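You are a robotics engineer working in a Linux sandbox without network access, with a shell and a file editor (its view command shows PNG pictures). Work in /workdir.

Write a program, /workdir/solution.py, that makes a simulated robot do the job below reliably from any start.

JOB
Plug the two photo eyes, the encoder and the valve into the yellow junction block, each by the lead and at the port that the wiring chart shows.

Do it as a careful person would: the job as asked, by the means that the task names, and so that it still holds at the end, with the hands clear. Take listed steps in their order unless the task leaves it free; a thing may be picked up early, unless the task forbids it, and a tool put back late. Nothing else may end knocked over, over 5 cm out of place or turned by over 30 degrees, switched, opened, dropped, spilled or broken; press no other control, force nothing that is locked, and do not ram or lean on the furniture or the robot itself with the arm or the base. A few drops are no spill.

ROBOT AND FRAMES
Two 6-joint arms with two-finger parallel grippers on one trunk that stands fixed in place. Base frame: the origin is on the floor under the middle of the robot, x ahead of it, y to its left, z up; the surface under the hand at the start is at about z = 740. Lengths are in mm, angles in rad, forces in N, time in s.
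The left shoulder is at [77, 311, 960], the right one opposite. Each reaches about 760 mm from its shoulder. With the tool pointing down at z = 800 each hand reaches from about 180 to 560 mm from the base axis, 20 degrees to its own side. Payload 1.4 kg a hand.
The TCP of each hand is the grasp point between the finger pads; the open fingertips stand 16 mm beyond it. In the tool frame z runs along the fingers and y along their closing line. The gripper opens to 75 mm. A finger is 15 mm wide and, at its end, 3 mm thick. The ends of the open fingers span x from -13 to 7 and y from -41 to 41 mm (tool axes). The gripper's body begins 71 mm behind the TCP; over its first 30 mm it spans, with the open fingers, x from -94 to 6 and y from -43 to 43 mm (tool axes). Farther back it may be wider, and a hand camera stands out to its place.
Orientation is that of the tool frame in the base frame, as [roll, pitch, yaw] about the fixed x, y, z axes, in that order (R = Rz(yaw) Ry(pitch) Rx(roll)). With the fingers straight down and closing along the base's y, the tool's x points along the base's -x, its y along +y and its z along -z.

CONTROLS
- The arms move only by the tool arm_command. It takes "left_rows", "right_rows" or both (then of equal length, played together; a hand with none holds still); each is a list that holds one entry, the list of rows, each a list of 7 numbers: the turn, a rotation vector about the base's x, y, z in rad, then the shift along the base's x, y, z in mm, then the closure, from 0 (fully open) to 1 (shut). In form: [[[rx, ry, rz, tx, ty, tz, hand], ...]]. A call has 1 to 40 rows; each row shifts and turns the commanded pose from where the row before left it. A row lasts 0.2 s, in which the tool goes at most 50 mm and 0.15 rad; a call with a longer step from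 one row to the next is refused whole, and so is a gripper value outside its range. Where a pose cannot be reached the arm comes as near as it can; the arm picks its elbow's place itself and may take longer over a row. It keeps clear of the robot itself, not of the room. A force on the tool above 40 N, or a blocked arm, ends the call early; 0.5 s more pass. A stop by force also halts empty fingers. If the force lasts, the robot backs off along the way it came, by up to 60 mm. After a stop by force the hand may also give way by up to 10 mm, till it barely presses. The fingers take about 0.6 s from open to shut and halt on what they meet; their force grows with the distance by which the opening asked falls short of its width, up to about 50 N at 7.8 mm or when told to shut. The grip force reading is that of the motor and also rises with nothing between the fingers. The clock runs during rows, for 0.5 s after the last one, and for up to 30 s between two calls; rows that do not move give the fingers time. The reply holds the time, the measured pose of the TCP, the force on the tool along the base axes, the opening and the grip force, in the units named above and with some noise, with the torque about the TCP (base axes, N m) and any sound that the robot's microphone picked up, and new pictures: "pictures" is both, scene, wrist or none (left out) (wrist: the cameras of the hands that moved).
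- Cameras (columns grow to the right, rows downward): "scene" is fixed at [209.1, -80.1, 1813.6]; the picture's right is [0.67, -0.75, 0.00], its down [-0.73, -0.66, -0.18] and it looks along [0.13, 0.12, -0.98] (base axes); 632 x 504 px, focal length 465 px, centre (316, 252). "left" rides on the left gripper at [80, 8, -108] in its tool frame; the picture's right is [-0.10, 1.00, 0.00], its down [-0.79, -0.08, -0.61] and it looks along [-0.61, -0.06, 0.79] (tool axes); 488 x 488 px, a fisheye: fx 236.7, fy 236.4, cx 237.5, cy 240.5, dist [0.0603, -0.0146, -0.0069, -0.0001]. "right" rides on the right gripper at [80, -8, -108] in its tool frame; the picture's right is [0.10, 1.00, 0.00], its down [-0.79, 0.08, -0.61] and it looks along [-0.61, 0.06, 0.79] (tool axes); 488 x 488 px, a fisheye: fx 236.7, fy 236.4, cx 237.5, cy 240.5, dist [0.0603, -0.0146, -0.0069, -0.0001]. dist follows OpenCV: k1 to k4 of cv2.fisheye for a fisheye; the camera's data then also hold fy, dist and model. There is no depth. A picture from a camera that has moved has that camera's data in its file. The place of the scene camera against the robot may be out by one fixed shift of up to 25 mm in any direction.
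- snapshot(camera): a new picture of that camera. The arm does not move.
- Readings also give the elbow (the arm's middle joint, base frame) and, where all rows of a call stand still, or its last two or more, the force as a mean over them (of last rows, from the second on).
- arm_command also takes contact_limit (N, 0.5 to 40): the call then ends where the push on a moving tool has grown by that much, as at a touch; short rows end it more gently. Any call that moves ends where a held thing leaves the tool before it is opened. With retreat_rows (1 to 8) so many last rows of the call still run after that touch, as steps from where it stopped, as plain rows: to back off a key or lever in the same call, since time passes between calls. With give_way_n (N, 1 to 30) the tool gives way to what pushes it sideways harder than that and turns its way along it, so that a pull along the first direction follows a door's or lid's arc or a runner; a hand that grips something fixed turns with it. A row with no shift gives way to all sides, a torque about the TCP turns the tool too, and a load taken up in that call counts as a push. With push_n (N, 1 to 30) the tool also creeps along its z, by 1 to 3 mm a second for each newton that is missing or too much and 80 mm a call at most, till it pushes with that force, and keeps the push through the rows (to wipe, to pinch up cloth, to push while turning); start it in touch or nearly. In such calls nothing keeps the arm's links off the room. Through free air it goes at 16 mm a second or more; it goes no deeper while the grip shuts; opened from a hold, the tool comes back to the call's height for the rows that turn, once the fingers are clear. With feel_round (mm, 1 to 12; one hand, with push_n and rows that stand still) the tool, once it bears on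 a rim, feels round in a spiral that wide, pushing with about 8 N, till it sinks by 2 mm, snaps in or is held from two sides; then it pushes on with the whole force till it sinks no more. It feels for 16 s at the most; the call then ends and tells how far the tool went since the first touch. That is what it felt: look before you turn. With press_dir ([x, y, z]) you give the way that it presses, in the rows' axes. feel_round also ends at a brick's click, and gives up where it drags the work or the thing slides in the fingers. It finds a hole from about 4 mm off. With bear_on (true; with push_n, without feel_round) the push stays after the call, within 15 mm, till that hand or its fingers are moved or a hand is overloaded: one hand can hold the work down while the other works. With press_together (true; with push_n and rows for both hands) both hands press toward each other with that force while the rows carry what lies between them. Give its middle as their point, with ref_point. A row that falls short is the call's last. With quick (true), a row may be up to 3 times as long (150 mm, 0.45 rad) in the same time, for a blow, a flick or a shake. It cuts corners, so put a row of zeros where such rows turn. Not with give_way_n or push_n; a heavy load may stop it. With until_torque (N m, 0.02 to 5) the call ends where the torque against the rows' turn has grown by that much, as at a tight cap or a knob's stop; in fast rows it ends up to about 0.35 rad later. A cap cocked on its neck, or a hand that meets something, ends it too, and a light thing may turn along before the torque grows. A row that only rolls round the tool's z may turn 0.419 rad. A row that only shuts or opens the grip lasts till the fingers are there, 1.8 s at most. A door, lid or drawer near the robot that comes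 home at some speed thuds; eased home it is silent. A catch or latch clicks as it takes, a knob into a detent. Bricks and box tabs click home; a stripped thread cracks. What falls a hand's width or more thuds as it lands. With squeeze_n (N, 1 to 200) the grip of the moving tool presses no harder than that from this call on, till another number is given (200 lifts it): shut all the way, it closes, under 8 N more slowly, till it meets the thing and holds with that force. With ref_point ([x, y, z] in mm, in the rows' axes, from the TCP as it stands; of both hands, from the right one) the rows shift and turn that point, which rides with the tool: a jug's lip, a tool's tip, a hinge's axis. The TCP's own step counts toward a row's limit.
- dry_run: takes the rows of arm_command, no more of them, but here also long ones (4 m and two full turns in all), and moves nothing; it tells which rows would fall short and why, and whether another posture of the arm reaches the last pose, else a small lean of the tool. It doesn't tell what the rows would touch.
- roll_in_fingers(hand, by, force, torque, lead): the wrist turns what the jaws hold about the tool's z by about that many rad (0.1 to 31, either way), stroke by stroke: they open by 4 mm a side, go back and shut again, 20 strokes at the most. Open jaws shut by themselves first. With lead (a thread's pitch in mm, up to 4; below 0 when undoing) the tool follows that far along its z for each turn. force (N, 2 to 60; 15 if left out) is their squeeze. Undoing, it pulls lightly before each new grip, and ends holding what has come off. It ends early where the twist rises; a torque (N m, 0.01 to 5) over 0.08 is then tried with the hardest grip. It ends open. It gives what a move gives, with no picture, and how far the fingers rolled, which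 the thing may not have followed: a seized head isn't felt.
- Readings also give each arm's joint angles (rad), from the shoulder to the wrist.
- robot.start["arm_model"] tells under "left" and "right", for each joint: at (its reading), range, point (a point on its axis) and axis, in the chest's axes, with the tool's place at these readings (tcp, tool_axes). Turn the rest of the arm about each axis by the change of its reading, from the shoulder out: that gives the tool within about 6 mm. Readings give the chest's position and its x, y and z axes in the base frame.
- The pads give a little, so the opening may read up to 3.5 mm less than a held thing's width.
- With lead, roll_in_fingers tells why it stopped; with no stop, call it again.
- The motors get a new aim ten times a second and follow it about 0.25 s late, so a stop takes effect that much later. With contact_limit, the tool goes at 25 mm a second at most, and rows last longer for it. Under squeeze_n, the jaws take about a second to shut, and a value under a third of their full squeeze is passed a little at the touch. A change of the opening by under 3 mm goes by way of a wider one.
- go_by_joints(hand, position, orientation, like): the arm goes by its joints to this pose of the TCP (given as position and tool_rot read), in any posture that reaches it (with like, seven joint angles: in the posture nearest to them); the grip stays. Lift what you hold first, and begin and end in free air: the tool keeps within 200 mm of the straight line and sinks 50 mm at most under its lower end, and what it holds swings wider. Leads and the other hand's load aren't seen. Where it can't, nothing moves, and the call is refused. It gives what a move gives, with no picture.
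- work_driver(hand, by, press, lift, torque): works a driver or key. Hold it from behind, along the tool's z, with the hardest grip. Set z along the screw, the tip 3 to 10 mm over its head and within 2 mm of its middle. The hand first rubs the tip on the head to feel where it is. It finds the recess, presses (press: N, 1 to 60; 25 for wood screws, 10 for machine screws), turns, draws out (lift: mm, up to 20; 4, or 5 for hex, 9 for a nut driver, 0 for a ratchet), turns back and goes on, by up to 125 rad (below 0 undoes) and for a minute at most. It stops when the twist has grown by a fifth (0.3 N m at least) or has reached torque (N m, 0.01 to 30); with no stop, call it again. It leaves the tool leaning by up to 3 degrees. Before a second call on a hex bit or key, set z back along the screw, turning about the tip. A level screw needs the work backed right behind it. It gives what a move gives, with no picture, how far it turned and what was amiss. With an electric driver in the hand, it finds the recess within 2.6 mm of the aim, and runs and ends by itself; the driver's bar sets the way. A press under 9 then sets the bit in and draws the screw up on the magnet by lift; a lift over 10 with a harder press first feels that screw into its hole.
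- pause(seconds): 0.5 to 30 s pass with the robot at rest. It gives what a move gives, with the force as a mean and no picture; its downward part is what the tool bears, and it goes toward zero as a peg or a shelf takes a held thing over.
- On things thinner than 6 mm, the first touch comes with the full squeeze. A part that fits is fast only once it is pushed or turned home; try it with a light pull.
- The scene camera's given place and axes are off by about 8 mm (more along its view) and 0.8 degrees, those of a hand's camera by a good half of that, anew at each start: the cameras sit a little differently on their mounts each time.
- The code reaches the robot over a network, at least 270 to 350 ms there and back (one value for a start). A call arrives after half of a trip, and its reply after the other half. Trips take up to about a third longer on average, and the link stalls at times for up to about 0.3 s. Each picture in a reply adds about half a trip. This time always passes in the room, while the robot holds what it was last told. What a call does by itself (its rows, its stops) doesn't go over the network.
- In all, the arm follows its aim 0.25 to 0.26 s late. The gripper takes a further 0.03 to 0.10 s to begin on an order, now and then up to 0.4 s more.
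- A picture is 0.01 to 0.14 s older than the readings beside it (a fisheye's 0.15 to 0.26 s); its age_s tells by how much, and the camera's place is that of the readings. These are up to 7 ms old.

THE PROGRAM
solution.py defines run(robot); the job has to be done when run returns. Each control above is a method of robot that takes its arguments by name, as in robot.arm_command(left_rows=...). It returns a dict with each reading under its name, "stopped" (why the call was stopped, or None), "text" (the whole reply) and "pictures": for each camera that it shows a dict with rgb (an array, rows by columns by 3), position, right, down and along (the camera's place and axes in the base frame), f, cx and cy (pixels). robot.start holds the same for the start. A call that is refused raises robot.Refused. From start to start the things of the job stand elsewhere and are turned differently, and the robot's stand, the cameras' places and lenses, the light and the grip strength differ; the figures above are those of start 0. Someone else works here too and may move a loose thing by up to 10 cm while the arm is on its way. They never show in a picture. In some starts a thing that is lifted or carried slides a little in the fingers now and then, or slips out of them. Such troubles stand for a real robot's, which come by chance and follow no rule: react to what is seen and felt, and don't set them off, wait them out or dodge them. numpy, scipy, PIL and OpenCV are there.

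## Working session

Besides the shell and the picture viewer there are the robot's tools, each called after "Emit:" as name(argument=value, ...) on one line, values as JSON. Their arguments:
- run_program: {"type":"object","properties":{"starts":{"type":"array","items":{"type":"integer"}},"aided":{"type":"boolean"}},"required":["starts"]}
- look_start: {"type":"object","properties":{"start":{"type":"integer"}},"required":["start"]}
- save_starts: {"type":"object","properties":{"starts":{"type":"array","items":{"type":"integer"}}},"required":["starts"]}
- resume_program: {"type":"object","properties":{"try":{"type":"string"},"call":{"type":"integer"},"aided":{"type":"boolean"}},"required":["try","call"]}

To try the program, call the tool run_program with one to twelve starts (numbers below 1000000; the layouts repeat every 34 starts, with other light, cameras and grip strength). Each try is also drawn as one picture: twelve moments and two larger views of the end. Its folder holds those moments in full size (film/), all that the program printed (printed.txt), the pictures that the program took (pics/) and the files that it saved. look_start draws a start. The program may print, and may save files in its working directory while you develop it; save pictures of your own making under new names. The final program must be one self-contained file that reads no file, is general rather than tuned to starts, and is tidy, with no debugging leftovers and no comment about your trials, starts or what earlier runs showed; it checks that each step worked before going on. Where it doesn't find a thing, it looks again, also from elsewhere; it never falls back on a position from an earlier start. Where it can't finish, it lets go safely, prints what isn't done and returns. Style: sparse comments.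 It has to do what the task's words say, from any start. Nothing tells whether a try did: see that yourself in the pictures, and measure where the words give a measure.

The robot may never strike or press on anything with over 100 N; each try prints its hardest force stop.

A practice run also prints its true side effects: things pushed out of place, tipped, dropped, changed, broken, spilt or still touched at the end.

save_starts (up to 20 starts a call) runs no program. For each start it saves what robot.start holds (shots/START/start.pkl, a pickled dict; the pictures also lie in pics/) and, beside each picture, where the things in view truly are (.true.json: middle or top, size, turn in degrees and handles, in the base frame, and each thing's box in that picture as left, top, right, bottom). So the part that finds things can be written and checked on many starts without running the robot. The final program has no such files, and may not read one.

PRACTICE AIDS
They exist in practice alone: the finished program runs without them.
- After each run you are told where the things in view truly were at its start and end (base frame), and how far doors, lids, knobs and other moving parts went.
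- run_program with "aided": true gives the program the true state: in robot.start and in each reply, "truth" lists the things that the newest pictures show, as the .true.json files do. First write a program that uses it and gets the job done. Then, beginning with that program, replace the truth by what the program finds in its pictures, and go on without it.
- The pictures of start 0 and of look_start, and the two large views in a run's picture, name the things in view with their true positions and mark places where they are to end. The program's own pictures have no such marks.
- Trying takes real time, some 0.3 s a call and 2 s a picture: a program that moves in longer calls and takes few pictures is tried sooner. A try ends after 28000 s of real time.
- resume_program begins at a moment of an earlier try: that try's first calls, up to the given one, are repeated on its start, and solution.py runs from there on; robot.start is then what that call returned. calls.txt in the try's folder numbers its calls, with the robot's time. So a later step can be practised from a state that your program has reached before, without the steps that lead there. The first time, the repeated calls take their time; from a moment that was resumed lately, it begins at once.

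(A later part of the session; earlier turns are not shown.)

```bash
cd /workdir; cat src/j_job.py
```

```text
LANE_START = 100, 38  # where the trailing plug of a lead is laid
LANE_ENDS = (80, 558), (125, 558)  # for the leading plugs of the inner and the outer lead on either side
PATIENCE = 16  # setbacks after which a lead is given up
PUSHES = ((6, 10), (8, 14), (9, 18), (10, 22))  # mm past the socket's rim, N


def places(x, y, step):
    """Where the centre of a lying plug could be within these ranges."""
    x, y = combine(np.arange(*x, step), np.arange(*y, step))
    return np.c_[x, y, 7 + 10 * ((np.abs(x) < 64) & (np.abs(y) < 359))]


class Job:
    def __init__(self, robot):
        self.robot, self.room, self.rng = robot, Room(), np.random.default_rng(0)
        self.fit = np.r_[430, 0, BENCH_Z, np.zeros(13)]
        self.arms = [Arm(robot, side, self.fit[:3]) for side in ('left', 'right')]
        self.misses, self.fumbles, self.pinned, self.setbacks, self.taken = [], [], [], Counter(), None

    def park(self, arm):
        if np.abs(arm.q - arm.rest).max() > .15:
            arm.travel(arm.rest, self.room)

    def move(self, arm, q, speed=45):
        self.park(self.arms[arm is self.arms[0]])
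        arm.travel(q, self.room, speed)

    def aim(self, arm, eye, azimuth=0, pitch=10):
        """Brings an arm's camera to a place, pitched further up where need be."""
        R = np.array([pitched(azimuth, pitch + more) for more in range(0, 40, 5)])
        p = np.array(eye) - R @ arm.eye.t
        k = (arm.solve(p, R)[1] >= 0).argmax()
        self.move(arm, arm.nearest(p[k], R[k]))

    def locate(self, arm, cam, doubt, keep=True):
        """The camera as the plate in its picture places it, or None. Improves the arms' calibration."""
        placed, share = register(cam, self.room.solids, doubt)
        log('  reg', share, placed.t - cam.t, np.degrees(rotvec(placed.R @ cam.R.T)))  # dev
        dump('reg', arm, placed, share=share, seated=dict(self.room.seated))  # dev
        if share < .4:
            return None
        if keep:
            arm.sightings.append((arm.q, *arm.tool(placed)))
            self.fit = calibrate(self.arms, self.fit)
        return placed

    def find_plate(self, arm):
        pictures = [arm.eye.rgb]
        for x, y in ((330, 200), (380, 60), (260, 330), (260, 100)):
            self.aim(arm, (np.array([x, y * arm.sign, 1080]) - self.fit[:3]) @ turn(Z * self.fit[3]))
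            pictures.append(arm.look().rgb)
            mount, contrast = locate_camera(arm.eye, pictures, arm.read('grip_width'))
            log('mount', mount, contrast)  # dev
            if contrast < .35:
                continue
            arm.eye = arm.eye.at(arm.eye.R, mount)
            place = spot_bar(arm.camera(), 30, (190, 330), (35, 110))
            if place is not None:
                cam = arm.camera().within(turn(Z * place[3]), place[:3])
                if not any(other.sightings for other in self.arms):
                    self.fit[:4] += np.r_[turn(Z * self.fit[3]) @ place[:3], place[3]]
                    self.fit = calibrate(self.arms, self.fit)
                if self.locate(arm, cam, 1.3):
                    return
        raise Trouble(f'the {arm.side} hand does not find the junction block')

    def get_bearings(self, arm):
        if not arm.sightings:
            self.find_plate(arm)
        arm.width = 10
        for eye, azimuth in (((0, 250, 280), -70), ((0, 60, 280), 70)):
            self.aim(arm, np.array(eye) * [1, arm.sign, 1], azimuth * arm.sign, 0)
            self.locate(arm, arm.look(), 1.3)
        log('fit', self.fit[:3], np.degrees(self.fit[3:]))  # dev

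    def read_wiring(self):
        for x, y, z in ((-90, -100, 330), (-90, 100, 330), (-40, -200, 380), (-40, 200, 380), (-30, -20, 270), (-30, 20, 270)):
            arm = self.arms[0 if y > 0 else 1]
            self.aim(arm, (min(x, x + 440 - self.fit[0]), y, z), 0, 55)
            chart = read_chart(arm.look())
            dump('chart', arm, arm.camera()); log('chart', chart)  # dev
            if chart:
                self.room.leads, self.room.foot = chart
                return
        raise Trouble('the wiring chart cannot be read')

    def prepare(self):
        """True once both hands know where the plate is and the chart has been read."""
        for _ in range(3):
            with self.guarded():
                for arm in self.arms:
                    if len(arm.sightings) < 3:
                        self.get_bearings(arm)
                self.read_wiring()
                return True
        return False

    def masked(self, cam, colour):
        shapes = [corners(*stalk) for stalk in self.room.stalks()]
        return cam.without(shapes + FITTINGS if colour == 'black' else shapes)

    def view(self, x, y):
        """A picture of the bench from above that place."""
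        arm = self.arms[0 if y > 0 else 1]
        arm.width = 10
        height = max([330] + [top[2] + 180 for _, top in self.room.arches()])
        self.aim(arm, (min(x, x + 440 - self.fit[0]), y, height))
        cam = self.locate(arm, arm.look(), .6, len(arm.sightings) < 5) or arm.camera()
        dump('view', arm, cam, seated=dict(self.room.seated))  # dev
        self.viewer = arm  # dev
        return cam

    def loose(self, cams, colour):
        plugs = find_plugs([self.masked(cam, colour) for cam in cams], colour, places((-150, 400), (-620, 620), 3))
        log('search', colour, *[(p.centre, p.tip, round(p.score, 2)) for p in plugs], truths(self, self.viewer, colour))  # dev
        dump('search', self.viewer, cams[-1], colour=colour, plugs=plugs, seated=dict(self.room.seated))  # dev
        return plugs

    def search(self, colour, near, reach):
        """A loose plug of this lead within reach of that y, and the views that show it."""
        def misses(plug):
            return sum(norm(plug.centre - miss) < 20 for miss in self.misses)

        side, y = np.sign(near), np.clip(abs(near), 90, 370)
        cams = [self.view(-70, side * (y + 80))]
        for x, y, least in ((-70, y - 80, .55), (-10, y, .5), (-70, 480 - y, .48), (-70, -120, .45), (-70, -350, .4)):
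            cams.append(self.view(x, side * y))
            plugs = [plug for plug in self.loose(cams, colour) if plug.score > least and abs(plug.centre[1] - near) < reach]
            plug = max(plugs, key=lambda plug: plug.score - .12 * misses(plug), default=None)
            if plug and (plug.score - .12 * misses(plug) > least or len(cams) > 5):
                return plug, [self.masked(cam, 'black') for cam in cams]
        raise Trouble(f'no loose {colour} plug is to be seen')

    def survey(self, leads):
        """Where the plugs of these leads lie, first the one that is further to the device's side."""
        cams, ends = [self.view(-70, y) for y in (-380, -150, 150, 380)], {}
        for lead in leads:
            plugs = [plug for plug in self.loose(cams, lead.colour) if plug.score > .45] or [Plug(np.array([200, LENGTH / 2, 7]), Y, 0)]
            first = plugs[0].centre
            second = next((plug.centre for plug in plugs if norm(plug.centre - first) > 200), first - LENGTH * np.sign(plugs[0].tip[1]) * Y)
            ends[lead] = sorted((first, second), key=lambda centre: -centre[1] * lead.side)
        return ends

    def hover(self, grasp, colour, plug):
        """Looks at a plug from close by and returns where it lies."""
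        arm = grasp.arm
        p, R, out = grasp.pose(plug)
        arm.width = 18 if grasp.neck else 30 if self.room.clearance(p, R, 30) > 12 else 21
        self.move(arm, arm.nearest(p + 90 * out, R, arm.solve(p, R)[0]))
        self.locate(arm, arm.look(), .5)
        cam = self.masked(arm.camera(), colour)
        expected = fit_plug([cam], colour, plug.centre, plug.tip, (4, 4, 1, 0, 0, .12))
        plugs = [expected] + find_plugs([cam], colour, places(*(plug.centre[:2, None] + [-120, 120]), 2))
        log('hover', *[(p.centre, p.tip, round(p.score, 2)) for p in plugs])  # dev
        dump('hover', arm, cam, colour=colour, plugs=plugs)  # dev
        plugs = [seen for seen in plugs if seen.score > (.27 if same(seen, plug) else .6)]
        if not plugs:
            raise Trouble(f'the {colour} plug is not where it seemed')
        return max(plugs, key=lambda seen: seen.score + .25 * same(seen, plug) - norm(seen.centre - plug.centre) / 400)

    def follow(self, grasp, colour, plug, last):
        """Where the plug lies now, seen between the fingertips."""
        arm = grasp.arm
        cam = self.masked(arm.look(), colour)
        plug = fit_plug([cam], colour, plug.centre, plug.tip, (3.5, 3.5, 0, 0, 0, .12))
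        log(' near', plug.centre, plug.tip, plug.score, (arm.pose[0] - grasp.pose(plug)[0]) @ arm.pose[1], arm.read('force'))  # dev
        dump('near', arm, cam, colour=colour, plugs=[plug])  # dev
        if plug.score < .2:
            raise Trouble(f'lost sight of the {colour} plug')
        log('  cover', cover(cam, colour, plug, 27 if grasp.neck else 4.5))  # dev
        if last and len(self.fumbles) < 3 and cover(cam, colour, plug, 27 if grasp.neck else 4.5) > .11:
            raise Trouble(f'another cable lies across the {colour} plug')
        return plug

    def pick(self, grasp, colour, plug, heights=(40, 14, 10)):
        """Takes a lying plug and returns how it sits in the tool frame."""
        for height in heights:
            p, R, out = grasp.pose(plug)
            grasp.arm.line(p + height * out, R, 20 if height > 20 else 4.5)
            if grasp.arm.read('force')[2] > 16:
                raise Trouble(f'something keeps the fingers from the {colour} plug')
            plug = self.follow(grasp, colour, plug, height == heights[-1])
        grasp.arm.grip(14 if grasp.neck else 21 + abs(grasp.skew) / 4)
        return self.clasp(grasp, colour, plug)

    def clasp(self, grasp, colour, plug):
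        arm = grasp.arm
        p, R, out = grasp.pose(plug)
        arm.line(p - 2 * out, R, 3)
        log(' down', (arm.pose[0] - p) @ R, (arm.pose[0] - p)[2], arm.read('force'))  # dev
        q = arm.q
        pressed = arm.loaded(q, -3 * Z * (norm(arm.read('force')) < 15))
        arm.play([pressed], 5, q)
        arm.grip(0)
        at, axes = arm.pose
        log(' shut', (at - p) @ R, (at - p)[2], np.degrees(rotvec(axes @ R.T)) @ R, arm.read('grip_width'), arm.read('force'))  # dev
        dump('shut', arm, arm.look()); log('  ', truths(self, arm, colour, plug.centre))  # dev
        arm.play([q], 5, pressed)
        if not (1 if grasp.neck else 10) < arm.read('grip_width') < 14.5:
            raise Trouble(f'the fingers missed the {colour} plug')
        tip = unit(plug.tip @ axes * [1, 0, 1])
        held = Plug((plug.centre - p) @ R * [1, 0, 1] + 1.8 * grasp.flip * np.cross(tip, Y), tip, 1)
        self.taken = at, axes
        arm.line(at + 35 * Z, axes, 10)
        return self.in_hand(arm, arm.look(), colour, held, .15 if grasp.neck else .33)

    def in_hand(self, arm, cam, colour, held, least=.33):
        p, R = arm.tool(cam)
        cam = cam.within(R, p)
        seen = fit_held(cam, colour, held)
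        log('  held', seen.centre, seen.tip, seen.score, arm.read('grip_width'))  # dev
        dump('held', arm, cam, colour=colour, plugs=[seen], prior=held)  # dev
        if seen.score < least or arm.read('grip_width') < 1:
            raise Trouble(f'the {colour} plug has slipped')
        return seen if seen.score > .33 else held

    def lower(self, arm, p, R):
        """Carries what the hand holds to the bench."""
        arm.travel(arm.nearest(p + 40 * Z, R, arm.solve(p, R)[0]), self.room, 30)
        arm.line(p + 10 * Z, R)
        self.taken = None
        arm.line(p - Z, R, 3)

    def set_down(self, grasp, held, rest, via=()):
        p, R, _ = grasp._replace(lean=rest.lean, skew=0).pose(rest)
        p[2] = max(p[2], (rest.centre - R @ held.centre)[2])
        if len(via):
            grasp.arm.line(p + 55 * Z, R, 15, via + p - rest.centre)
        self.lower(grasp.arm, p, R)

    def regrasp(self, grasp, colour, held, rest):
        """Swings the hand to the slant for the socket while its half open fingers fence the plug in."""
        arm = grasp.arm
        arm.grip(17)
        p, R = arm.pose
        laid = Plug((p + R @ held.centre) * [1, 1, 0] + 7 * Z, unit(R @ held.tip * [1, 1, 0]), 1)
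        p, R, _ = grasp_pose(laid.centre, laid.tip, np.linspace(grasp.slant, SLANT, 7), 1, np.full(7, rest.lean))
        arm.play(arm.nearest(p + 3 * Z, R, arm.q), 25)
        cam = self.masked(arm.look(), colour)
        plugs = find_plugs([cam], colour, places(*(laid.centre[:2, None] + [-45, 45]), 2))
        log('caged', laid.centre, *[(p.centre, p.tip, round(p.score, 2)) for p in plugs])  # dev
        dump('near', arm, cam, colour=colour, plugs=plugs)  # dev
        if not plugs or plugs[0].tip @ laid.tip < .7:
            raise Trouble(f'the {colour} plug has sprung away')
        grasp = Grasp(arm, SLANT, 1, rest.lean, 0, np.clip(np.degrees(np.cross(plugs[0].tip, laid.tip)[2]), -25, 25))
        if norm((grasp.pose(plugs[0])[0] - arm.pose[0])[:2]) < 4:
            return self.clasp(grasp, colour, plugs[0])
        arm.grip(28)
        return self.pick(grasp, colour, plugs[0], (25, 14, 10))

    def let_go(self, arm):
        arm.grip(24)
        arm.shift(50 * unit(Z - arm.pose[1][:, 2]))

    def sight(self, arm, colour, held, doubt, keep):
        """The tool's true pose and the plug in its fingers, seen over the plate."""
        cam = arm.look()
        seen = self.in_hand(arm, cam, colour, held)
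        if seen.tip @ held.tip < .985 or norm(seen.centre - held.centre) > 9:
            raise Trouble(f'the {colour} plug has slid in the fingers')
        p, R = arm.pose
        cam = cam.without([p + plug_corners(seen, 30) @ R.T])
        placed = self.locate(arm, cam, doubt, keep) or self.locate(arm, cam, 1, False)
        if placed is None:
            raise Trouble('the plate is not recognised from close by')
        return (*arm.tool(placed), seen)

    def align(self, arm, colour, held, target, gaps):
        """Brings the pin's end upright over the target. Returns its height over it."""
        for k in range(len(gaps) + 4):
            p, R, seen = self.sight(arm, colour, held, *((.5, True) if k == 0 and len(gaps) > 2 else (.25, False)))
            pin = seen.centre + 24 * seen.tip
            error = p + R @ pin - target
            log(' align', error, R @ seen.tip, truths(self, arm, colour, target))  # dev
            if k >= len(gaps) and norm(error[:2]) < (.7, 1, 1.5, 2.5)[k - len(gaps)] and 0 < error[2] < 6:
                return error[2]
            axes = turn(np.cross(R @ seen.tip, -Z) * (k < len(gaps) - 1)) @ R
            at, now = arm.pose
            goal = target + gaps[min(k, len(gaps) - 1)] * Z - axes @ pin
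            arm.line(at + now @ R.T @ (goal - p), now @ R.T @ axes, 8)
        raise Trouble('the plug does not come to stand over its socket')

    def push(self, arm, colour, held, socket, gap):
        """Pushes the plug down from that height. True if it is then fast in the socket."""
        def press(depth, force):
            nonlocal asked
            q = arm.loaded(arm.solve(p - (gap + depth) * Z, R, start)[0], -force * Z)
            arm.play([q], 6, asked)
            asked = asked if arm.short else q

        def offset():
            at, axes, seen = self.sight(arm, colour, held, .9, False)
            log(' push', at + axes @ seen.centre - socket, axes @ seen.tip, arm.pose[0] - p, arm.read('force'), arm.heard, truths(self, arm, colour, socket))  # dev
            return at + axes @ seen.centre - socket

        start = asked = arm.q
        p, R = arm.pose
        arm.heard = ''
        try:
            for step in ((.5, 0), (2, 3), (4, 6)):
                press(*step)
            if offset()[2] > 22.8:
                return False
            for step in PUSHES:
                if 'snap' not in arm.heard:
                    press(*step)
            seat = offset() - SEAT * Z
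            return 'snap' in arm.heard and abs(seat[2]) < 2.5 and norm(seat) < 12
        finally:
            if not arm.reply['stopped']:
                arm.play([arm.q], 10, asked)

    def insert(self, arm, colour, held, name, pose):
        socket = SOCKETS[name]
        self.move(arm, arm.solve(*pose)[0], 30)
        ahead = unit(arm.pose[1][:, 2] * [1, 1, 0])
        for k, probe in enumerate((0, -2.5, 2.5, -5, 5)):
            gap = self.align(arm, colour, held, socket + probe * ahead, (5, 3) if k else (16, 8, 3))
            if self.push(arm, colour, held, socket, gap):
                self.room.seated[name], self.taken = colour, None
                self.withdraw(arm)
                return
            arm.shift(8 * Z, 5)
        raise Trouble(f'the {colour} plug does not go into {name}')

    def recover(self):
        """Lays a held plug back where it was taken, and raises the hands."""
        for arm in self.arms:
            if arm.width == 0 and self.taken:
                with suppress(Trouble):
                    arm.shift(25 * Z, 10)
                with suppress(Trouble):
                    self.lower(arm, *self.taken)
            if arm.pose[0][2] < 150 or arm.width == 0:
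                for _ in range(3):
                    with suppress(Trouble):
                        arm.shift(3 * Z)
                        self.let_go(arm)
                        break
        self.taken = None

    @contextmanager
    def guarded(self, lead=None):
        try:
            yield
        except Trouble as trouble:
            print('Setback:', trouble)
            log('###', trouble)  # dev
            self.setbacks[lead] += 1
            self.recover()

    def worth_trying(self, lead):
        return self.setbacks[lead] < PATIENCE and lead not in self.pinned

    def attempts(self, lead, count):
        """Yields for each try a bias on the planner's costs: more chance, and less of the grasps that have failed."""
        self.misses, self.fumbles = [], []
        for k in range(count):
            if self.worth_trying(lead):
                yield lambda grasp: self.rng.uniform(0, 8 * k) + sum(22 * (grasp.neck == bad.neck) + 18 * (grasp[:3] == bad[:3]) for bad in self.fumbles)

    def take(self, colour, plug, plan):
        """Picks a plug up. Returns where it lay, the grasp, how it sits in it and where to set it down, if anywhere."""
        grasp = None
        try:
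            for _ in range(3):
                grasp, rest = plan(plug)
                plug, before = self.hover(grasp, colour, plug), plug
                if same(plug, before):
                    break
            return plug, grasp, self.pick(grasp, colour, plug), rest
        except Trouble:
            self.misses.append(plug.centre)
            self.fumbles += [grasp] if grasp else []
            raise

    def carry(self, lead, near, end, side, way=lambda centre: ()):
        """Lays the lead's plug that is near that y down at the end, pointing to that side. True once it has been moved."""
        lifted = False
        for bias in self.attempts(lead, 3):
            with self.guarded(lead):
                plug, _ = self.search(lead.colour, near, 240)
                plug, grasp, held, rest = self.take(lead.colour, plug, lambda at: plan_slide(self.room, self.arms, at, np.r_[end, 7], side, bias))
                lifted = True
                self.set_down(grasp, held, rest, way(plug.centre))
                self.let_go(grasp.arm)
                say(lead.colour, 'carried')  # dev
            if lifted:
                break
        return lifted

    def slide_out(self, lead, leading, trailing, waiting):
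        """Draws a lead lengthwise to its device's side, so that its trailing plug comes to lie before the block, behind
        the plugs that wait there. If the leading plug cannot be had, it is drawn elsewhere by the trailing one."""
        side = lead.side
        behind = [x + (58 if y * side > 0 else 42) for x, y, _ in waiting if abs(y) < 130]
        start = np.array([np.clip(max(behind, default=0), LANE_START[0], 165), LANE_START[1] * side, 7.])
        end = np.multiply(LANE_ENDS[is_outer(lead, self.room.leads)], [1, side])
        if not self.carry(lead, leading[1], end, side, lambda centre: sweep(centre, trailing, start, side)):
            self.carry(lead, trailing[1], np.clip(trailing[:2] + [30, -130 * side], [110, -520], [190, 520]), -side)

    def connect(self, lead, name, y):
        """Brings a plug of a lead into the named socket; of two loose ones, that near this y."""
        colour, others = lead.colour, set(COLOURS) - {lead.colour}
        stances = good_stances(self.room, self.arms, name)
        anchor = next((SOCKETS[other] for other, seated in self.room.seated.items() if seated == colour), None)
        for bias in self.attempts(lead, 5 if stances else 0):
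            with self.guarded(lead):
                plug, cams = self.search(colour, y, 240 if anchor is None else np.inf)
                _, grasp, held, rest = self.take(colour, plug, lambda at: plan_pick(self.room, self.arms, list(stances), at, lambda: resting_places(at, cams, others, SOCKETS[name], anchor), bias))
                if rest:
                    y = rest.centre[1]
                    self.set_down(grasp, held, rest)
                    if not turns_in_hand(grasp, stances):
                        self.let_go(grasp.arm)
                        say(colour, 'fetched')  # dev
                        continue
                    held = self.regrasp(grasp, colour, held, rest)
                self.insert(grasp.arm, colour, held, name, stances[grasp.arm])
                say(colour, name, 'in')  # dev
                return

    def wire_block(self):
        """Lays the leads out from front to back, so that none is drawn across another, and plugs each into the block
        as soon as its cable would not arch over a port that is still to be served."""
        tries, self.pinned = Counter(), []
        while leads := [lead for lead in self.room.leads if lead.port not in self.room.seated and tries[lead] < 5 and self.worth_trying(lead)]:
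            ends = self.survey(leads)
            laid = [lead for lead in leads if lead.device in self.room.seated or tries[lead] > 2 or ends[lead][0][1] * lead.side > 440]
            unlaid = [lead for lead in leads if lead not in laid]
            ready = [lead for lead in laid if not is_outer(lead, leads) and not any(overhangs(lead, ends[other][0]) for other in unlaid)]
            lead = ready[0] if ready else min(unlaid, key=lambda lead: depth(ends[lead], 0))
            tries[lead] += 1
            if ready:
                self.connect(lead, lead.port, ends[lead][1][1])
            elif self.room.pins(ends[lead]):
                self.pinned.append(lead)
            if lead.colour not in self.room.seated.values():
                self.slide_out(lead, *ends[lead], [ends[other][1] for other in laid if other != lead])

    def wire_devices(self):
        for lead in sorted(self.room.leads, key=lambda lead: is_outer(lead, self.room.leads)):
            if lead.device not in self.room.seated:
                self.connect(lead, lead.device, 440 * lead.side)

    def press_home(self, arm, cam, plug):
        """Takes hold of a plug that stands proud of its socket, and pushes it down."""
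        (p, R), (at, axes) = arm.tool(cam), arm.pose
        hold = at + axes @ R.T @ (plug.centre + 4.5 * Z - R @ PAD - p)
        arm.line(hold, axes, 8, [hold - 35 * axes[:, 2]])
        arm.grip(0)
        q = arm.q
        pressed = arm.loaded(arm.solve(arm.pose[0] - 5 * Z, axes, q)[0], -16 * Z)
        arm.play([pressed], 6, q)
        arm.play([arm.q], 10, pressed)
        self.withdraw(arm)

    def withdraw(self, arm):
        arm.grip(24)
        arm.shift(-45 * arm.pose[1][:, 2], 10)

    def is_seated(self, name, colour):
        """Looks at a plug in its socket from the side, and pushes it home if it has risen."""
        socket, pressed = SOCKETS[name], False
        arm, p, R = lookout(self.room, self.arms, name)
        arm.width = 26
        for rise, aside in ((0, 0), (15, 25), (35, -25), (65, 0)):
            self.move(arm, arm.nearest(p + aside * R[:, 1] + rise * Z, R, arm.solve(p, R)[0]))
            cam = self.locate(arm, arm.look(), .8, False)
            if cam is None:
                continue
            seen = fit_outline(cam, colour, Plug(socket + (SEAT + 1.5) * Z, -Z, 1), np.cross(Z, socket - cam.t), (.5, 1, 4, .06, .02, .001))
            log('seated', name, seen.centre - socket, seen.score)  # dev
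            dump('seated', arm, cam, colour=colour, plugs=[seen], name=name)  # dev
            if seen.score > .4:
                if pressed or seen.centre[2] < socket[2] + SEAT + 2.5:
                    return True
                say('pressing', name)  # dev
                self.press_home(arm, cam, seen)
                pressed = True
        return False

    def inspect(self):
        """Forgets the plugs that are no longer in their sockets."""
        for name in sorted(self.room.seated, key=lambda name: SOCKETS[name][1]):
            with self.guarded():
                if not self.is_seated(name, self.room.seated[name]):
                    say(name, 'is empty')  # dev
                    del self.room.seated[name]

    def wire(self):
        """The block comes first, and is served again if a plug has come out of it."""
        for step in 3 * (self.wire_block, self.wire_block, self.wire_devices):
            before = len(self.room.seated), self.setbacks.total()
            with self.guarded():
                step()
            if (len(self.room.seated), self.setbacks.total()) != before:
                self.inspect()

    def undone(self):
        return [f'the {lead.colour} lead is not plugged into {name}' for lead in self.room.leads for name in (lead.device, lead.port) if name not in self.room.seated]


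def is_outer(lead, leads):
    return any(other.side == lead.side and abs(SOCKETS[other.device][1]) < abs(SOCKETS[lead.device][1]) for other in leads)


def overhangs(lead, centre):
    """Whether a lead's cable, once in the block, would hang over a plug that lies there."""
    return centre[0] < 130 and 30 < (centre - SOCKETS[lead.port])[1] * lead.side < 270


def same(plug, other):
    return norm(plug.centre - other.centre) < 20 and plug.tip @ other.tip > .95


def run(robot):
    job = Job(robot)
    DEV['job'] = job  # dev
    if job.prepare():
        job.wire()
    else:
        print('Not done: no lead is plugged in.')
    for arm in job.arms:
        with job.guarded():
            job.park(arm)
    for lead in job.pinned:
        print(f'The {lead.colour} lead is caught in the wiring chart, and would drag it out of place.')
    for line in job.undone():
        print('Not done:', line)
```

```bash
cd /workdir; cat src/a_head.py src/b_cam.py src/c_model.py src/d_plate.py
```

```text
"""Wires two photo eyes, an encoder and a valve to the junction block."""
import copy
from collections import Counter, namedtuple
from contextlib import contextmanager, suppress

import cv2
import numpy as np
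from scipy.optimize import least_squares
from scipy.spatial.transform import Rotation

X, Y, Z = np.eye(3)
BENCH_Z = 740
COLOURS = ('green', 'orange', 'purple', 'black')
Lead = namedtuple('Lead', 'colour device port side')
Plug = namedtuple('Plug', 'centre tip score')


class Trouble(Exception):
    """A step did not work out."""


def turn(v):
    return Rotation.from_rotvec(np.asarray(v, float)).as_matrix()


def rotvec(R):
    return Rotation.from_matrix(R).as_rotvec()


def norm(v):
    return np.linalg.norm(v, axis=-1)


def unit(v):
    v = np.asarray(v, float)
    return v / (norm(v)[..., None] + 1e-12)


def heading(degrees):
    a = np.radians(degrees)
    return np.stack([np.cos(a), np.sin(a), np.zeros_like(a)], -1)


def pitched(azimuth, pitch):
    """Tool axes for fingers raised from straight down by pitch, toward azimuth (degrees)."""
    return turn(Z * np.radians(azimuth)) @ turn(-Y * np.radians(pitch)) @ np.diag([-1., 1, -1])


class Camera:
    def __init__(self, picture):
        self.rgb = picture['rgb']
        self.image = self.rgb.astype(np.float32)
        self.t = np.array(picture['position'], float)
        self.R = Rotation.from_matrix(np.c_[picture['right'], picture['down'], picture['along']]).as_matrix()
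        self.f = np.array([picture['f'], picture.get('fy', picture['f'])])
        self.c = np.array([picture['cx'], picture['cy']], float)
        self.k = np.array(picture['dist'], float)
        self.hidden, self.tones = np.zeros(self.rgb.shape[:2], np.uint8), {}

    def at(self, R, t):
        cam = copy.copy(self)
        cam.R, cam.t = R, np.array(t, float)
        return cam

    def within(self, R, t):
        """This camera in the frame that has axes R and origin t."""
        return self.at(R.T @ self.R, (self.t - t) @ R)

    def moved(self, x, pivot):
        """This camera after the world has shifted by x[:3] and turned by x[3:] about pivot."""
        Q = turn(x[3:])
        return self.within(Q, pivot + x[:3] - Q @ pivot)

    def without(self, shapes):
        """This camera with the convex shapes (lists of corners) hidden too."""
        cam = copy.copy(self)
        cam.hidden, cam.tones = self.hidden.copy(), {}
        for corners in shapes:
            if ((corners - self.t) @ self.R[:, 2] > 0).all():
                cv2.fillConvexPoly(cam.hidden, cv2.convexHull(self.project(corners).round().astype(np.int32)), 1)
        return cam

    def stretch(self, angle):
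        a, k = angle * angle, self.k
        return 1 + a * (k[0] + a * (k[1] + a * (k[2] + a * k[3])))

    def project(self, P):
        v = (np.asarray(P, float) - self.t) @ self.R
        r = np.hypot(v[..., 0], v[..., 1]) + 1e-12
        angle = np.minimum(np.arctan2(r, v[..., 2]), 1.5)
        return v[..., :2] * (angle * self.stretch(angle) / r)[..., None] * self.f + self.c

    def shows(self, uv, margin=5):
        inside = (uv > margin).all(-1) & (uv < np.array(self.rgb.shape[1::-1]) - margin).all(-1)
        return inside & (norm(uv - self.c) < 265 - margin)

    def ray(self, uv):
        m = (np.asarray(uv, float) - self.c) / self.f
        r = norm(m) + 1e-12
        angle = r
        for _ in range(6):
            angle = r / self.stretch(angle)
        return np.concatenate([m * (np.sin(angle) / r)[..., None], np.cos(angle)[..., None]], -1) @ self.R.T

    def at_height(self, uv, z):
        v = self.ray(uv)
        return self.t + v * ((z - self.t[2]) / v[..., 2])[..., None]


# colour of each material: log brightness, log blue/red, log green/magenta
LOOKS = dict(unknown=(0, 0, 0), table=(-.1, .42, .03), steel=(0, .03, 0), yellow=(0, -1.3, .5), navy=(-.95, .4, 0),
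             black=(-1.1, 0, 0), red=(-.5, -1, -.55), blue=(-.2, 1.1, -.1), label=(.25, 0, 0), brass=(-.2, -.7, .15),
             hole=(-.8, 0, 0), green=(-.3, .35, .6), orange=(-.05, -1.2, -.1), purple=(-.5, .5, -.6))
MATS = list(LOOKS)
LOOK = np.array([LOOKS[m] for m in MATS], float)
SPREAD = np.array([.35, .12, .08])


def features(rgb):
    l = np.log(rgb.astype(np.float32) + 15)
    r, g, b = l[..., 0], l[..., 1], l[..., 2]
    return np.stack([np.log(rgb.astype(np.float32).mean(-1) + 15), b - r, g - (r + b) / 2], -1)


def sample(img, uv):
    shape = uv.shape[:-1]
    uv = uv.reshape(-1, 2).astype(np.float32)
    n = len(uv)
    uv = np.concatenate([uv, np.zeros((512 - n % 512, 2), np.float32)]).reshape(-1, 512, 2)
    out = cv2.remap(img, uv[..., 0], uv[..., 1], cv2.INTER_LINEAR, borderMode=cv2.BORDER_REPLICATE)
    return out.reshape(-1, *img.shape[2:])[:n].reshape(*shape, *img.shape[2:])


class Box:
    def __init__(self, mat, x, y, z):
        self.mat, self.lo, self.hi = MATS.index(mat), np.array([x[0], y[0], z[0]], float), np.array([x[1], y[1], z[1]], float)

    def hit(self, o, d):
        a, b = (self.lo - o) / d, (self.hi - o) / d
        near = np.minimum(a, b)
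        t = near.max(1)
        return np.where((t < np.maximum(a, b).min(1)) & (t > 0), t, np.inf), near.argmax(1)

    def edges(self, eye, counts):
        P, T = [], []
        for k in range(3):
            n = counts[k]
            i, j = (k + 1) % 3, (k + 2) % 3
            for a in (self.lo, self.hi) if n else ():
                for b in (self.lo, self.hi):
                    p = np.empty((n, 3))
                    p[:, k] = np.linspace(self.lo[k] + 1.5, self.hi[k] - 1.5, n + 2)[1:-1]
                    p[:, i], p[:, j] = a[i], b[j]
                    P.append(p)
                    T.append(np.tile(np.eye(3)[k], (n, 1)))
        return np.vstack(P), np.vstack(T)

    def counts(self):
        return [0 if s < 5 else int(min(s / 2.5, 14 + s / 6)) for s in self.hi - self.lo]


class Cyl:
    def __init__(self, mat, axis, centre, r, span, r_end=None):
        self.mat, self.k, self.r, self.span = MATS.index(mat), axis, r, span
        self.ij = [i for i in range(3) if i != axis]
        self.c = np.array(centre, float)
        self.taper = 0 if r_end is None else (r_end - r) / (span[1] - span[0])
        self.lo, self.hi = np.insert(self.c - r, axis, span[0]), np.insert(self.c + r, axis, span[1])

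    def radius(self, along):
        return self.r + self.taper * (along - self.span[0])

    def hit(self, o, d):
        q, e, r, s = o[self.ij] - self.c, d[:, self.ij], self.radius(o[self.k]), self.taper * d[:, self.k]
        a, b = (e * e).sum(1) - s * s, e @ q - s * r
        disc = b * b - a * (q @ q - r * r)
        root = np.sqrt(np.maximum(disc, 0))
        ends = (np.array(self.span)[:, None] - o[self.k]) / d[:, self.k]
        side, cap = (-b - root) / a, ends.min(0)
        t = np.maximum(side, cap)
        ok = (disc > 0) & (t < np.minimum((root - b) / a, ends.max(0))) & (t > 0)
        return np.where(ok, t, np.inf), (cap > side).astype(int)

    def edges(self, eye, counts):
        n, m = counts
        q = eye[self.ij] - self.c
        graze = np.arctan2(q[1], q[0]) + np.array([-1, 1]) * np.arccos(np.clip(self.radius(eye[self.k]) / (np.hypot(*q) + 1e-9), -1, 1))
        ring = (np.arange(n) + .5) * 2 * np.pi / n + graze[0]
        ang = np.r_[ring, ring, np.repeat(graze, m)]
        out = np.c_[np.cos(ang), np.sin(ang)]
        P, T = np.zeros((2, len(ang), 3))
        P[:, self.k] = np.r_[np.repeat(self.span, n), np.tile(np.linspace(*self.span, m + 2)[1:-1], 2)]
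        P[:, self.ij] = self.c + self.radius(P[:, self.k, None]) * out
        T[:2 * n, self.ij] = out[:2 * n, ::-1] * [-1, 1]
        T[2 * n:, self.ij] = self.taper * out[2 * n:]
        T[2 * n:, self.k] = 1
        return P, T

    def counts(self):
        h = self.span[1] - self.span[0]
        return int(self.density * (6 + 2 * self.r)), 0 if h < 3 else int(self.density * h / 1.5)

    density = 1


def corners(lo, hi):
    return np.stack(np.meshgrid(*np.c_[lo, hi]), -1).reshape(-1, 3)


def cast(solids, o, d):
    d = np.where(np.abs(d) < 1e-9, 1e-9, d)
    t, mat, face = np.full(len(d), np.inf), np.zeros(len(d), int), np.full(len(d), -1)
    for i, s in enumerate(solids):
        ts, f = s.hit(o, d)
        m = ts < t
        t[m], mat[m], face[m] = ts[m], s.mat, 3 * i + f[m]
    return t, mat, face


class Outline:
    """The edges of a model that a camera sees, with the change of colour across each."""

    def __init__(self, cam, solids, plain=(), hidden=None, counts=None):
        counts = counts or [s.counts() for s in solids]
        P, T = map(np.vstack, zip(*[s.edges(cam.t, c) for s, c in zip(solids, counts)]))
        uv = cam.project(P)
        tang = cam.project(P + .5 * T) - uv
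        size = norm(tang)
        n = np.c_[tang[:, 1], -tang[:, 0]] / (size[:, None] + 1e-9)
        idx = np.flatnonzero(cam.shows(uv) & (size > .08))
        if hidden is not None:
            idx = idx[sample(hidden, uv[idx]) == 0]
        P, uv, n, size = P[idx], uv[idx], n[idx], size[idx]
        everything = list(solids) + list(plain)
        dist = norm(P - cam.t)
        seen = cast(everything, cam.t, (P - cam.t) / dist[:, None])[0] > dist - .3
        (_, m0, f0), (_, m1, f1), (_, m2, f2), (_, m3, f3) = (cast(everything, cam.t, cam.ray(uv + k * n)) for k in (-1.6, -.15, .15, 1.6))
        diff = (LOOK[m3] - LOOK[m0]) / SPREAD
        strength = norm(diff)
        signed = strength > np.where((m0 > 0) & (m3 > 0), 1, 2.5)
        ok = seen & (f1 != f2) & (f0 != f3) & (m0 == m1) & (m2 == m3)
        self.weight = (np.where(signed, np.minimum(strength / 3, 1), np.where(m0 == m3, .2, .5)) * np.minimum(size * 3, 1))[ok]
        self.axis = (diff / (strength[:, None] + 1e-9) / SPREAD * signed[:, None])[ok]
        self.expect = np.where(signed, np.clip(strength, 1.5, 5), 1.5)[ok]
        self.idx, self.P, self.n, self.signed = idx[ok], P[ok], n[ok], signed[ok]

    def response(self, step):
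        """How well colour steps (points, ..., 3) match the expected ones, from 0 to 1."""
        shape = (-1,) + (1,) * (step.ndim - 2)
        along = np.maximum((step * self.axis.reshape(*shape, 3)).sum(-1), 0)
        s = np.where(self.signed.reshape(shape), along, norm(step / SPREAD))
        return np.tanh(s / (.6 * self.expect.reshape(shape)))

    def match(self, cam, reach):
        """Pixel positions of the picture's edges next to the model's, and how sure each is."""
        uv = cam.project(self.P)
        s = np.arange(-reach - 2.5, reach + 2.51, .5)
        at = uv[:, None] + s[:, None] * self.n[:, None]
        side = self.n[:, None, ::-1] * [.7, -.7]
        rgb = sum(sample(cam.image, at + k * side) for k in (-1, 0, 1)) / 3
        f = features(rgb)
        rows = np.arange(len(uv))
        grad = norm(rgb[:, 6:-4] - rgb[:, 4:-6])
        resp = self.response(f[:, 8:-2] - f[:, 2:-8])
        s = s[5:-5]
        peak = np.zeros(grad.shape, bool)
        peak[:, 1:-1] = (grad[:, 1:-1] >= grad[:, :-2]) & (grad[:, 1:-1] > grad[:, 2:])
        score = peak * resp * np.exp(-.5 * (s / reach) ** 2) * (grad / (grad.max(1, keepdims=True) + 1e-6)) ** .3
        k = np.clip(score.argmax(1), 1, len(s) - 2)
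        a, b, c = grad[rows, k - 1], grad[rows, k], grad[rows, k + 1]
        shift = s[k] + .25 * np.clip((a - c) / np.minimum(a - 2 * b + c, -1e-6), -1, 1)
        return uv + shift[:, None] * self.n, resp[rows, k] * peak[rows, k]


def jacobian(cam, P, pivot):
    uv = cam.project(P)
    moves = [np.broadcast_to(e, P.shape) for e in np.eye(3)] + [np.cross(e, P - pivot) for e in np.eye(3)]
    return uv, np.stack([(cam.project(P + m * h) - uv) / h for m, h in zip(moves, [.1] * 3 + [1e-3] * 3)], -1)


def climb(score, spread, tries):
    """The values within the spread that score best, by cross-entropy search."""
    rng = np.random.default_rng(0)
    mean, cov = np.zeros(len(spread)), np.diag(spread ** 2)
    for _ in range(7):
        guesses = mean + rng.standard_normal((tries, len(spread))) @ np.linalg.cholesky(cov).T
        best = guesses[np.argsort(-score(guesses, cov))[:tries // 40]]
        mean, cov = best.mean(0), np.cov(best.T) * 1.3 + np.diag(spread ** 2) * 1e-4
    return mean


def search(cam, outline, pivot, spread):
    """The camera that lays the outline best on the picture, within the given spread."""
    pick = np.random.default_rng(0).choice(len(outline.P), min(350, len(outline.P)), False, outline.weight / outline.weight.sum())
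    part = copy.copy(outline)
    for name in ('P', 'n', 'axis', 'expect', 'signed', 'weight'):
        setattr(part, name, getattr(outline, name)[pick])
    uv, J = jacobian(cam, part.P, pivot)
    f = features(cam.rgb)

    def score(x, cov):
        blur = float(np.clip(np.median(np.sqrt(np.einsum('nik,kl,nil->n', J, cov, J))) / 4, 1, 5))
        smooth = cv2.GaussianBlur(f, (0, 0), blur)
        at, off = uv[:, None] + (J @ x.T).transpose(0, 2, 1), part.n[:, None] * blur
        step = sample(smooth, at + off) - sample(smooth, at - off)
        return part.weight @ part.response(step * .8) / part.weight.sum() - .003 * ((x / spread) ** 2).sum(1)

    return cam.moved(climb(score, spread, 1500), pivot)


def refine(cam, make_outline, pivot, spread, reaches=(5, 3, 2, 1.5)):
    """Fits the camera to the picture's edges. Returns it, the share of edges found and its covariance."""
    total = np.zeros(6)
    for reach in reaches:
        outline = make_outline(cam)
        if len(outline.P) < 30:
            return cam, 0., np.diag(spread ** 2)
        found, sure = outline.match(cam, reach)
        uv, J = jacobian(cam, outline.P, pivot)
        A, b = np.einsum('ni,nik->nk', outline.n, J), ((found - uv) * outline.n).sum(1)
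        x = np.zeros(6)
        for scale in np.geomspace(reach * .6, max(.45, reach * .15), 6):
            r = b - A @ x
            w = outline.weight * sure / (1 + (r / scale) ** 2) ** 2
            H = (A.T * w) @ A + np.diag(1 / spread ** 2)
            x = np.linalg.solve(H, (A.T * w) @ b - total / spread ** 2)
        total += x
        cam = cam.moved(x, pivot)
    share = outline.weight @ (sure * (np.abs(b - A @ x) < .9)) / outline.weight.sum()
    return cam, share, np.linalg.inv(H)


# Plate frame: x across the plate (away from the robot), y along it, z up from the bench; mm.
SOCKETS = {name: np.array(p) for name, p in {
    **{port: (10.6, 95 - 38 * k, 41.2) for k, port in enumerate('ABCDEF')},
    'near eye': (10.5, 295, 53.6), 'far eye': (10.5, 200, 53.6),
    'encoder': (20.6, -200, 71.5), 'valve': (26.4, -295, 53.6)}.items()}


def plate_model():
    parts = [Box('steel', (-64.1, 64.1), (-358.9, 358.9), (9.9, 10)), Box('yellow', (-27, 27.5), (-124.2, 124.2), (10, 33.2))]
    for x, y, z in SOCKETS.values():
        parts += [Cyl('steel', 2, (x, y), 9.3, (z - 8.5, z - 6)), Cyl('steel', 2, (x, y), 7.7, (z - 6, z)),
                  Cyl('hole', 2, (x, y), 2.9, (z - .1, z + .05))]
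    for y in (295, 200, -200, -295):
        parts.append(Box('label', (-59.6, -41.6), (y - 37, y + 37), (10, 10.1)))
    for y in (295, 200):
        parts += [Box('navy', (-24, 24.8), (y - 11.5, y + 11.5), (10.4, 45)), Cyl('green', 2, (-15.6, y), 1.8, (45, 45.5))]
        parts += [Cyl('red', 0, (y, z), 4.8, (-24.8, -24)) for z in (19.4, 33.5)]
    parts += [Box('steel', (-1.4, 4.4), (-225.7, -174.3), (10, 61.3)), Box('steel', (-27.5, -1.4), (-225.7, -174.3), (10, 11.9)),
              Cyl('black', 0, (-200, 34.5), 24.6, (4.4, 33.8)), Box('black', (4.4, 32.1), (-210.4, -189.6), (34.5, 63.1)),
              Box('steel', (-33.6, 10.8), (-306.8, -283.2), (12, 37.7)), Box('black', (10.8, 40.7), (-307.5, -282.5), (11, 45))]
    for x in (-23.4, -5.4):
        parts += [Cyl('brass', 2, (x, -295), 5.5, (37.7, 44.8)), Cyl('blue', 2, (x, -295), 4.7, (44.8, 47.8))]
    return parts


def plug_model(colour, centre=(0, 0, 0)):
    """A plug standing on its pin."""
    at, z = centre[:2], centre[2]
    parts = [Cyl('steel', 2, at, 1.3, (z - 23.8, z - 22.3), 2.4), Cyl('steel', 2, at, 2.4, (z - 22.3, z - 15)),
             Cyl('steel', 2, at, 6.8, (z - 15, z - 7)), Cyl(colour, 2, at, 6.3, (z - 7, z + 14.3)), Cyl(colour, 2, at, 4, (z + 14.3, z + 25), 2.4)]
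    for part in parts:
        part.density = 2
    return parts


PLATE = plate_model()
BENCH = [Box('table', (-100, 300), (-480, 480), (-20, 0))]
FITTINGS = [corners(part.lo - 1, part.hi + 1) for part in PLATE[1:]]
```

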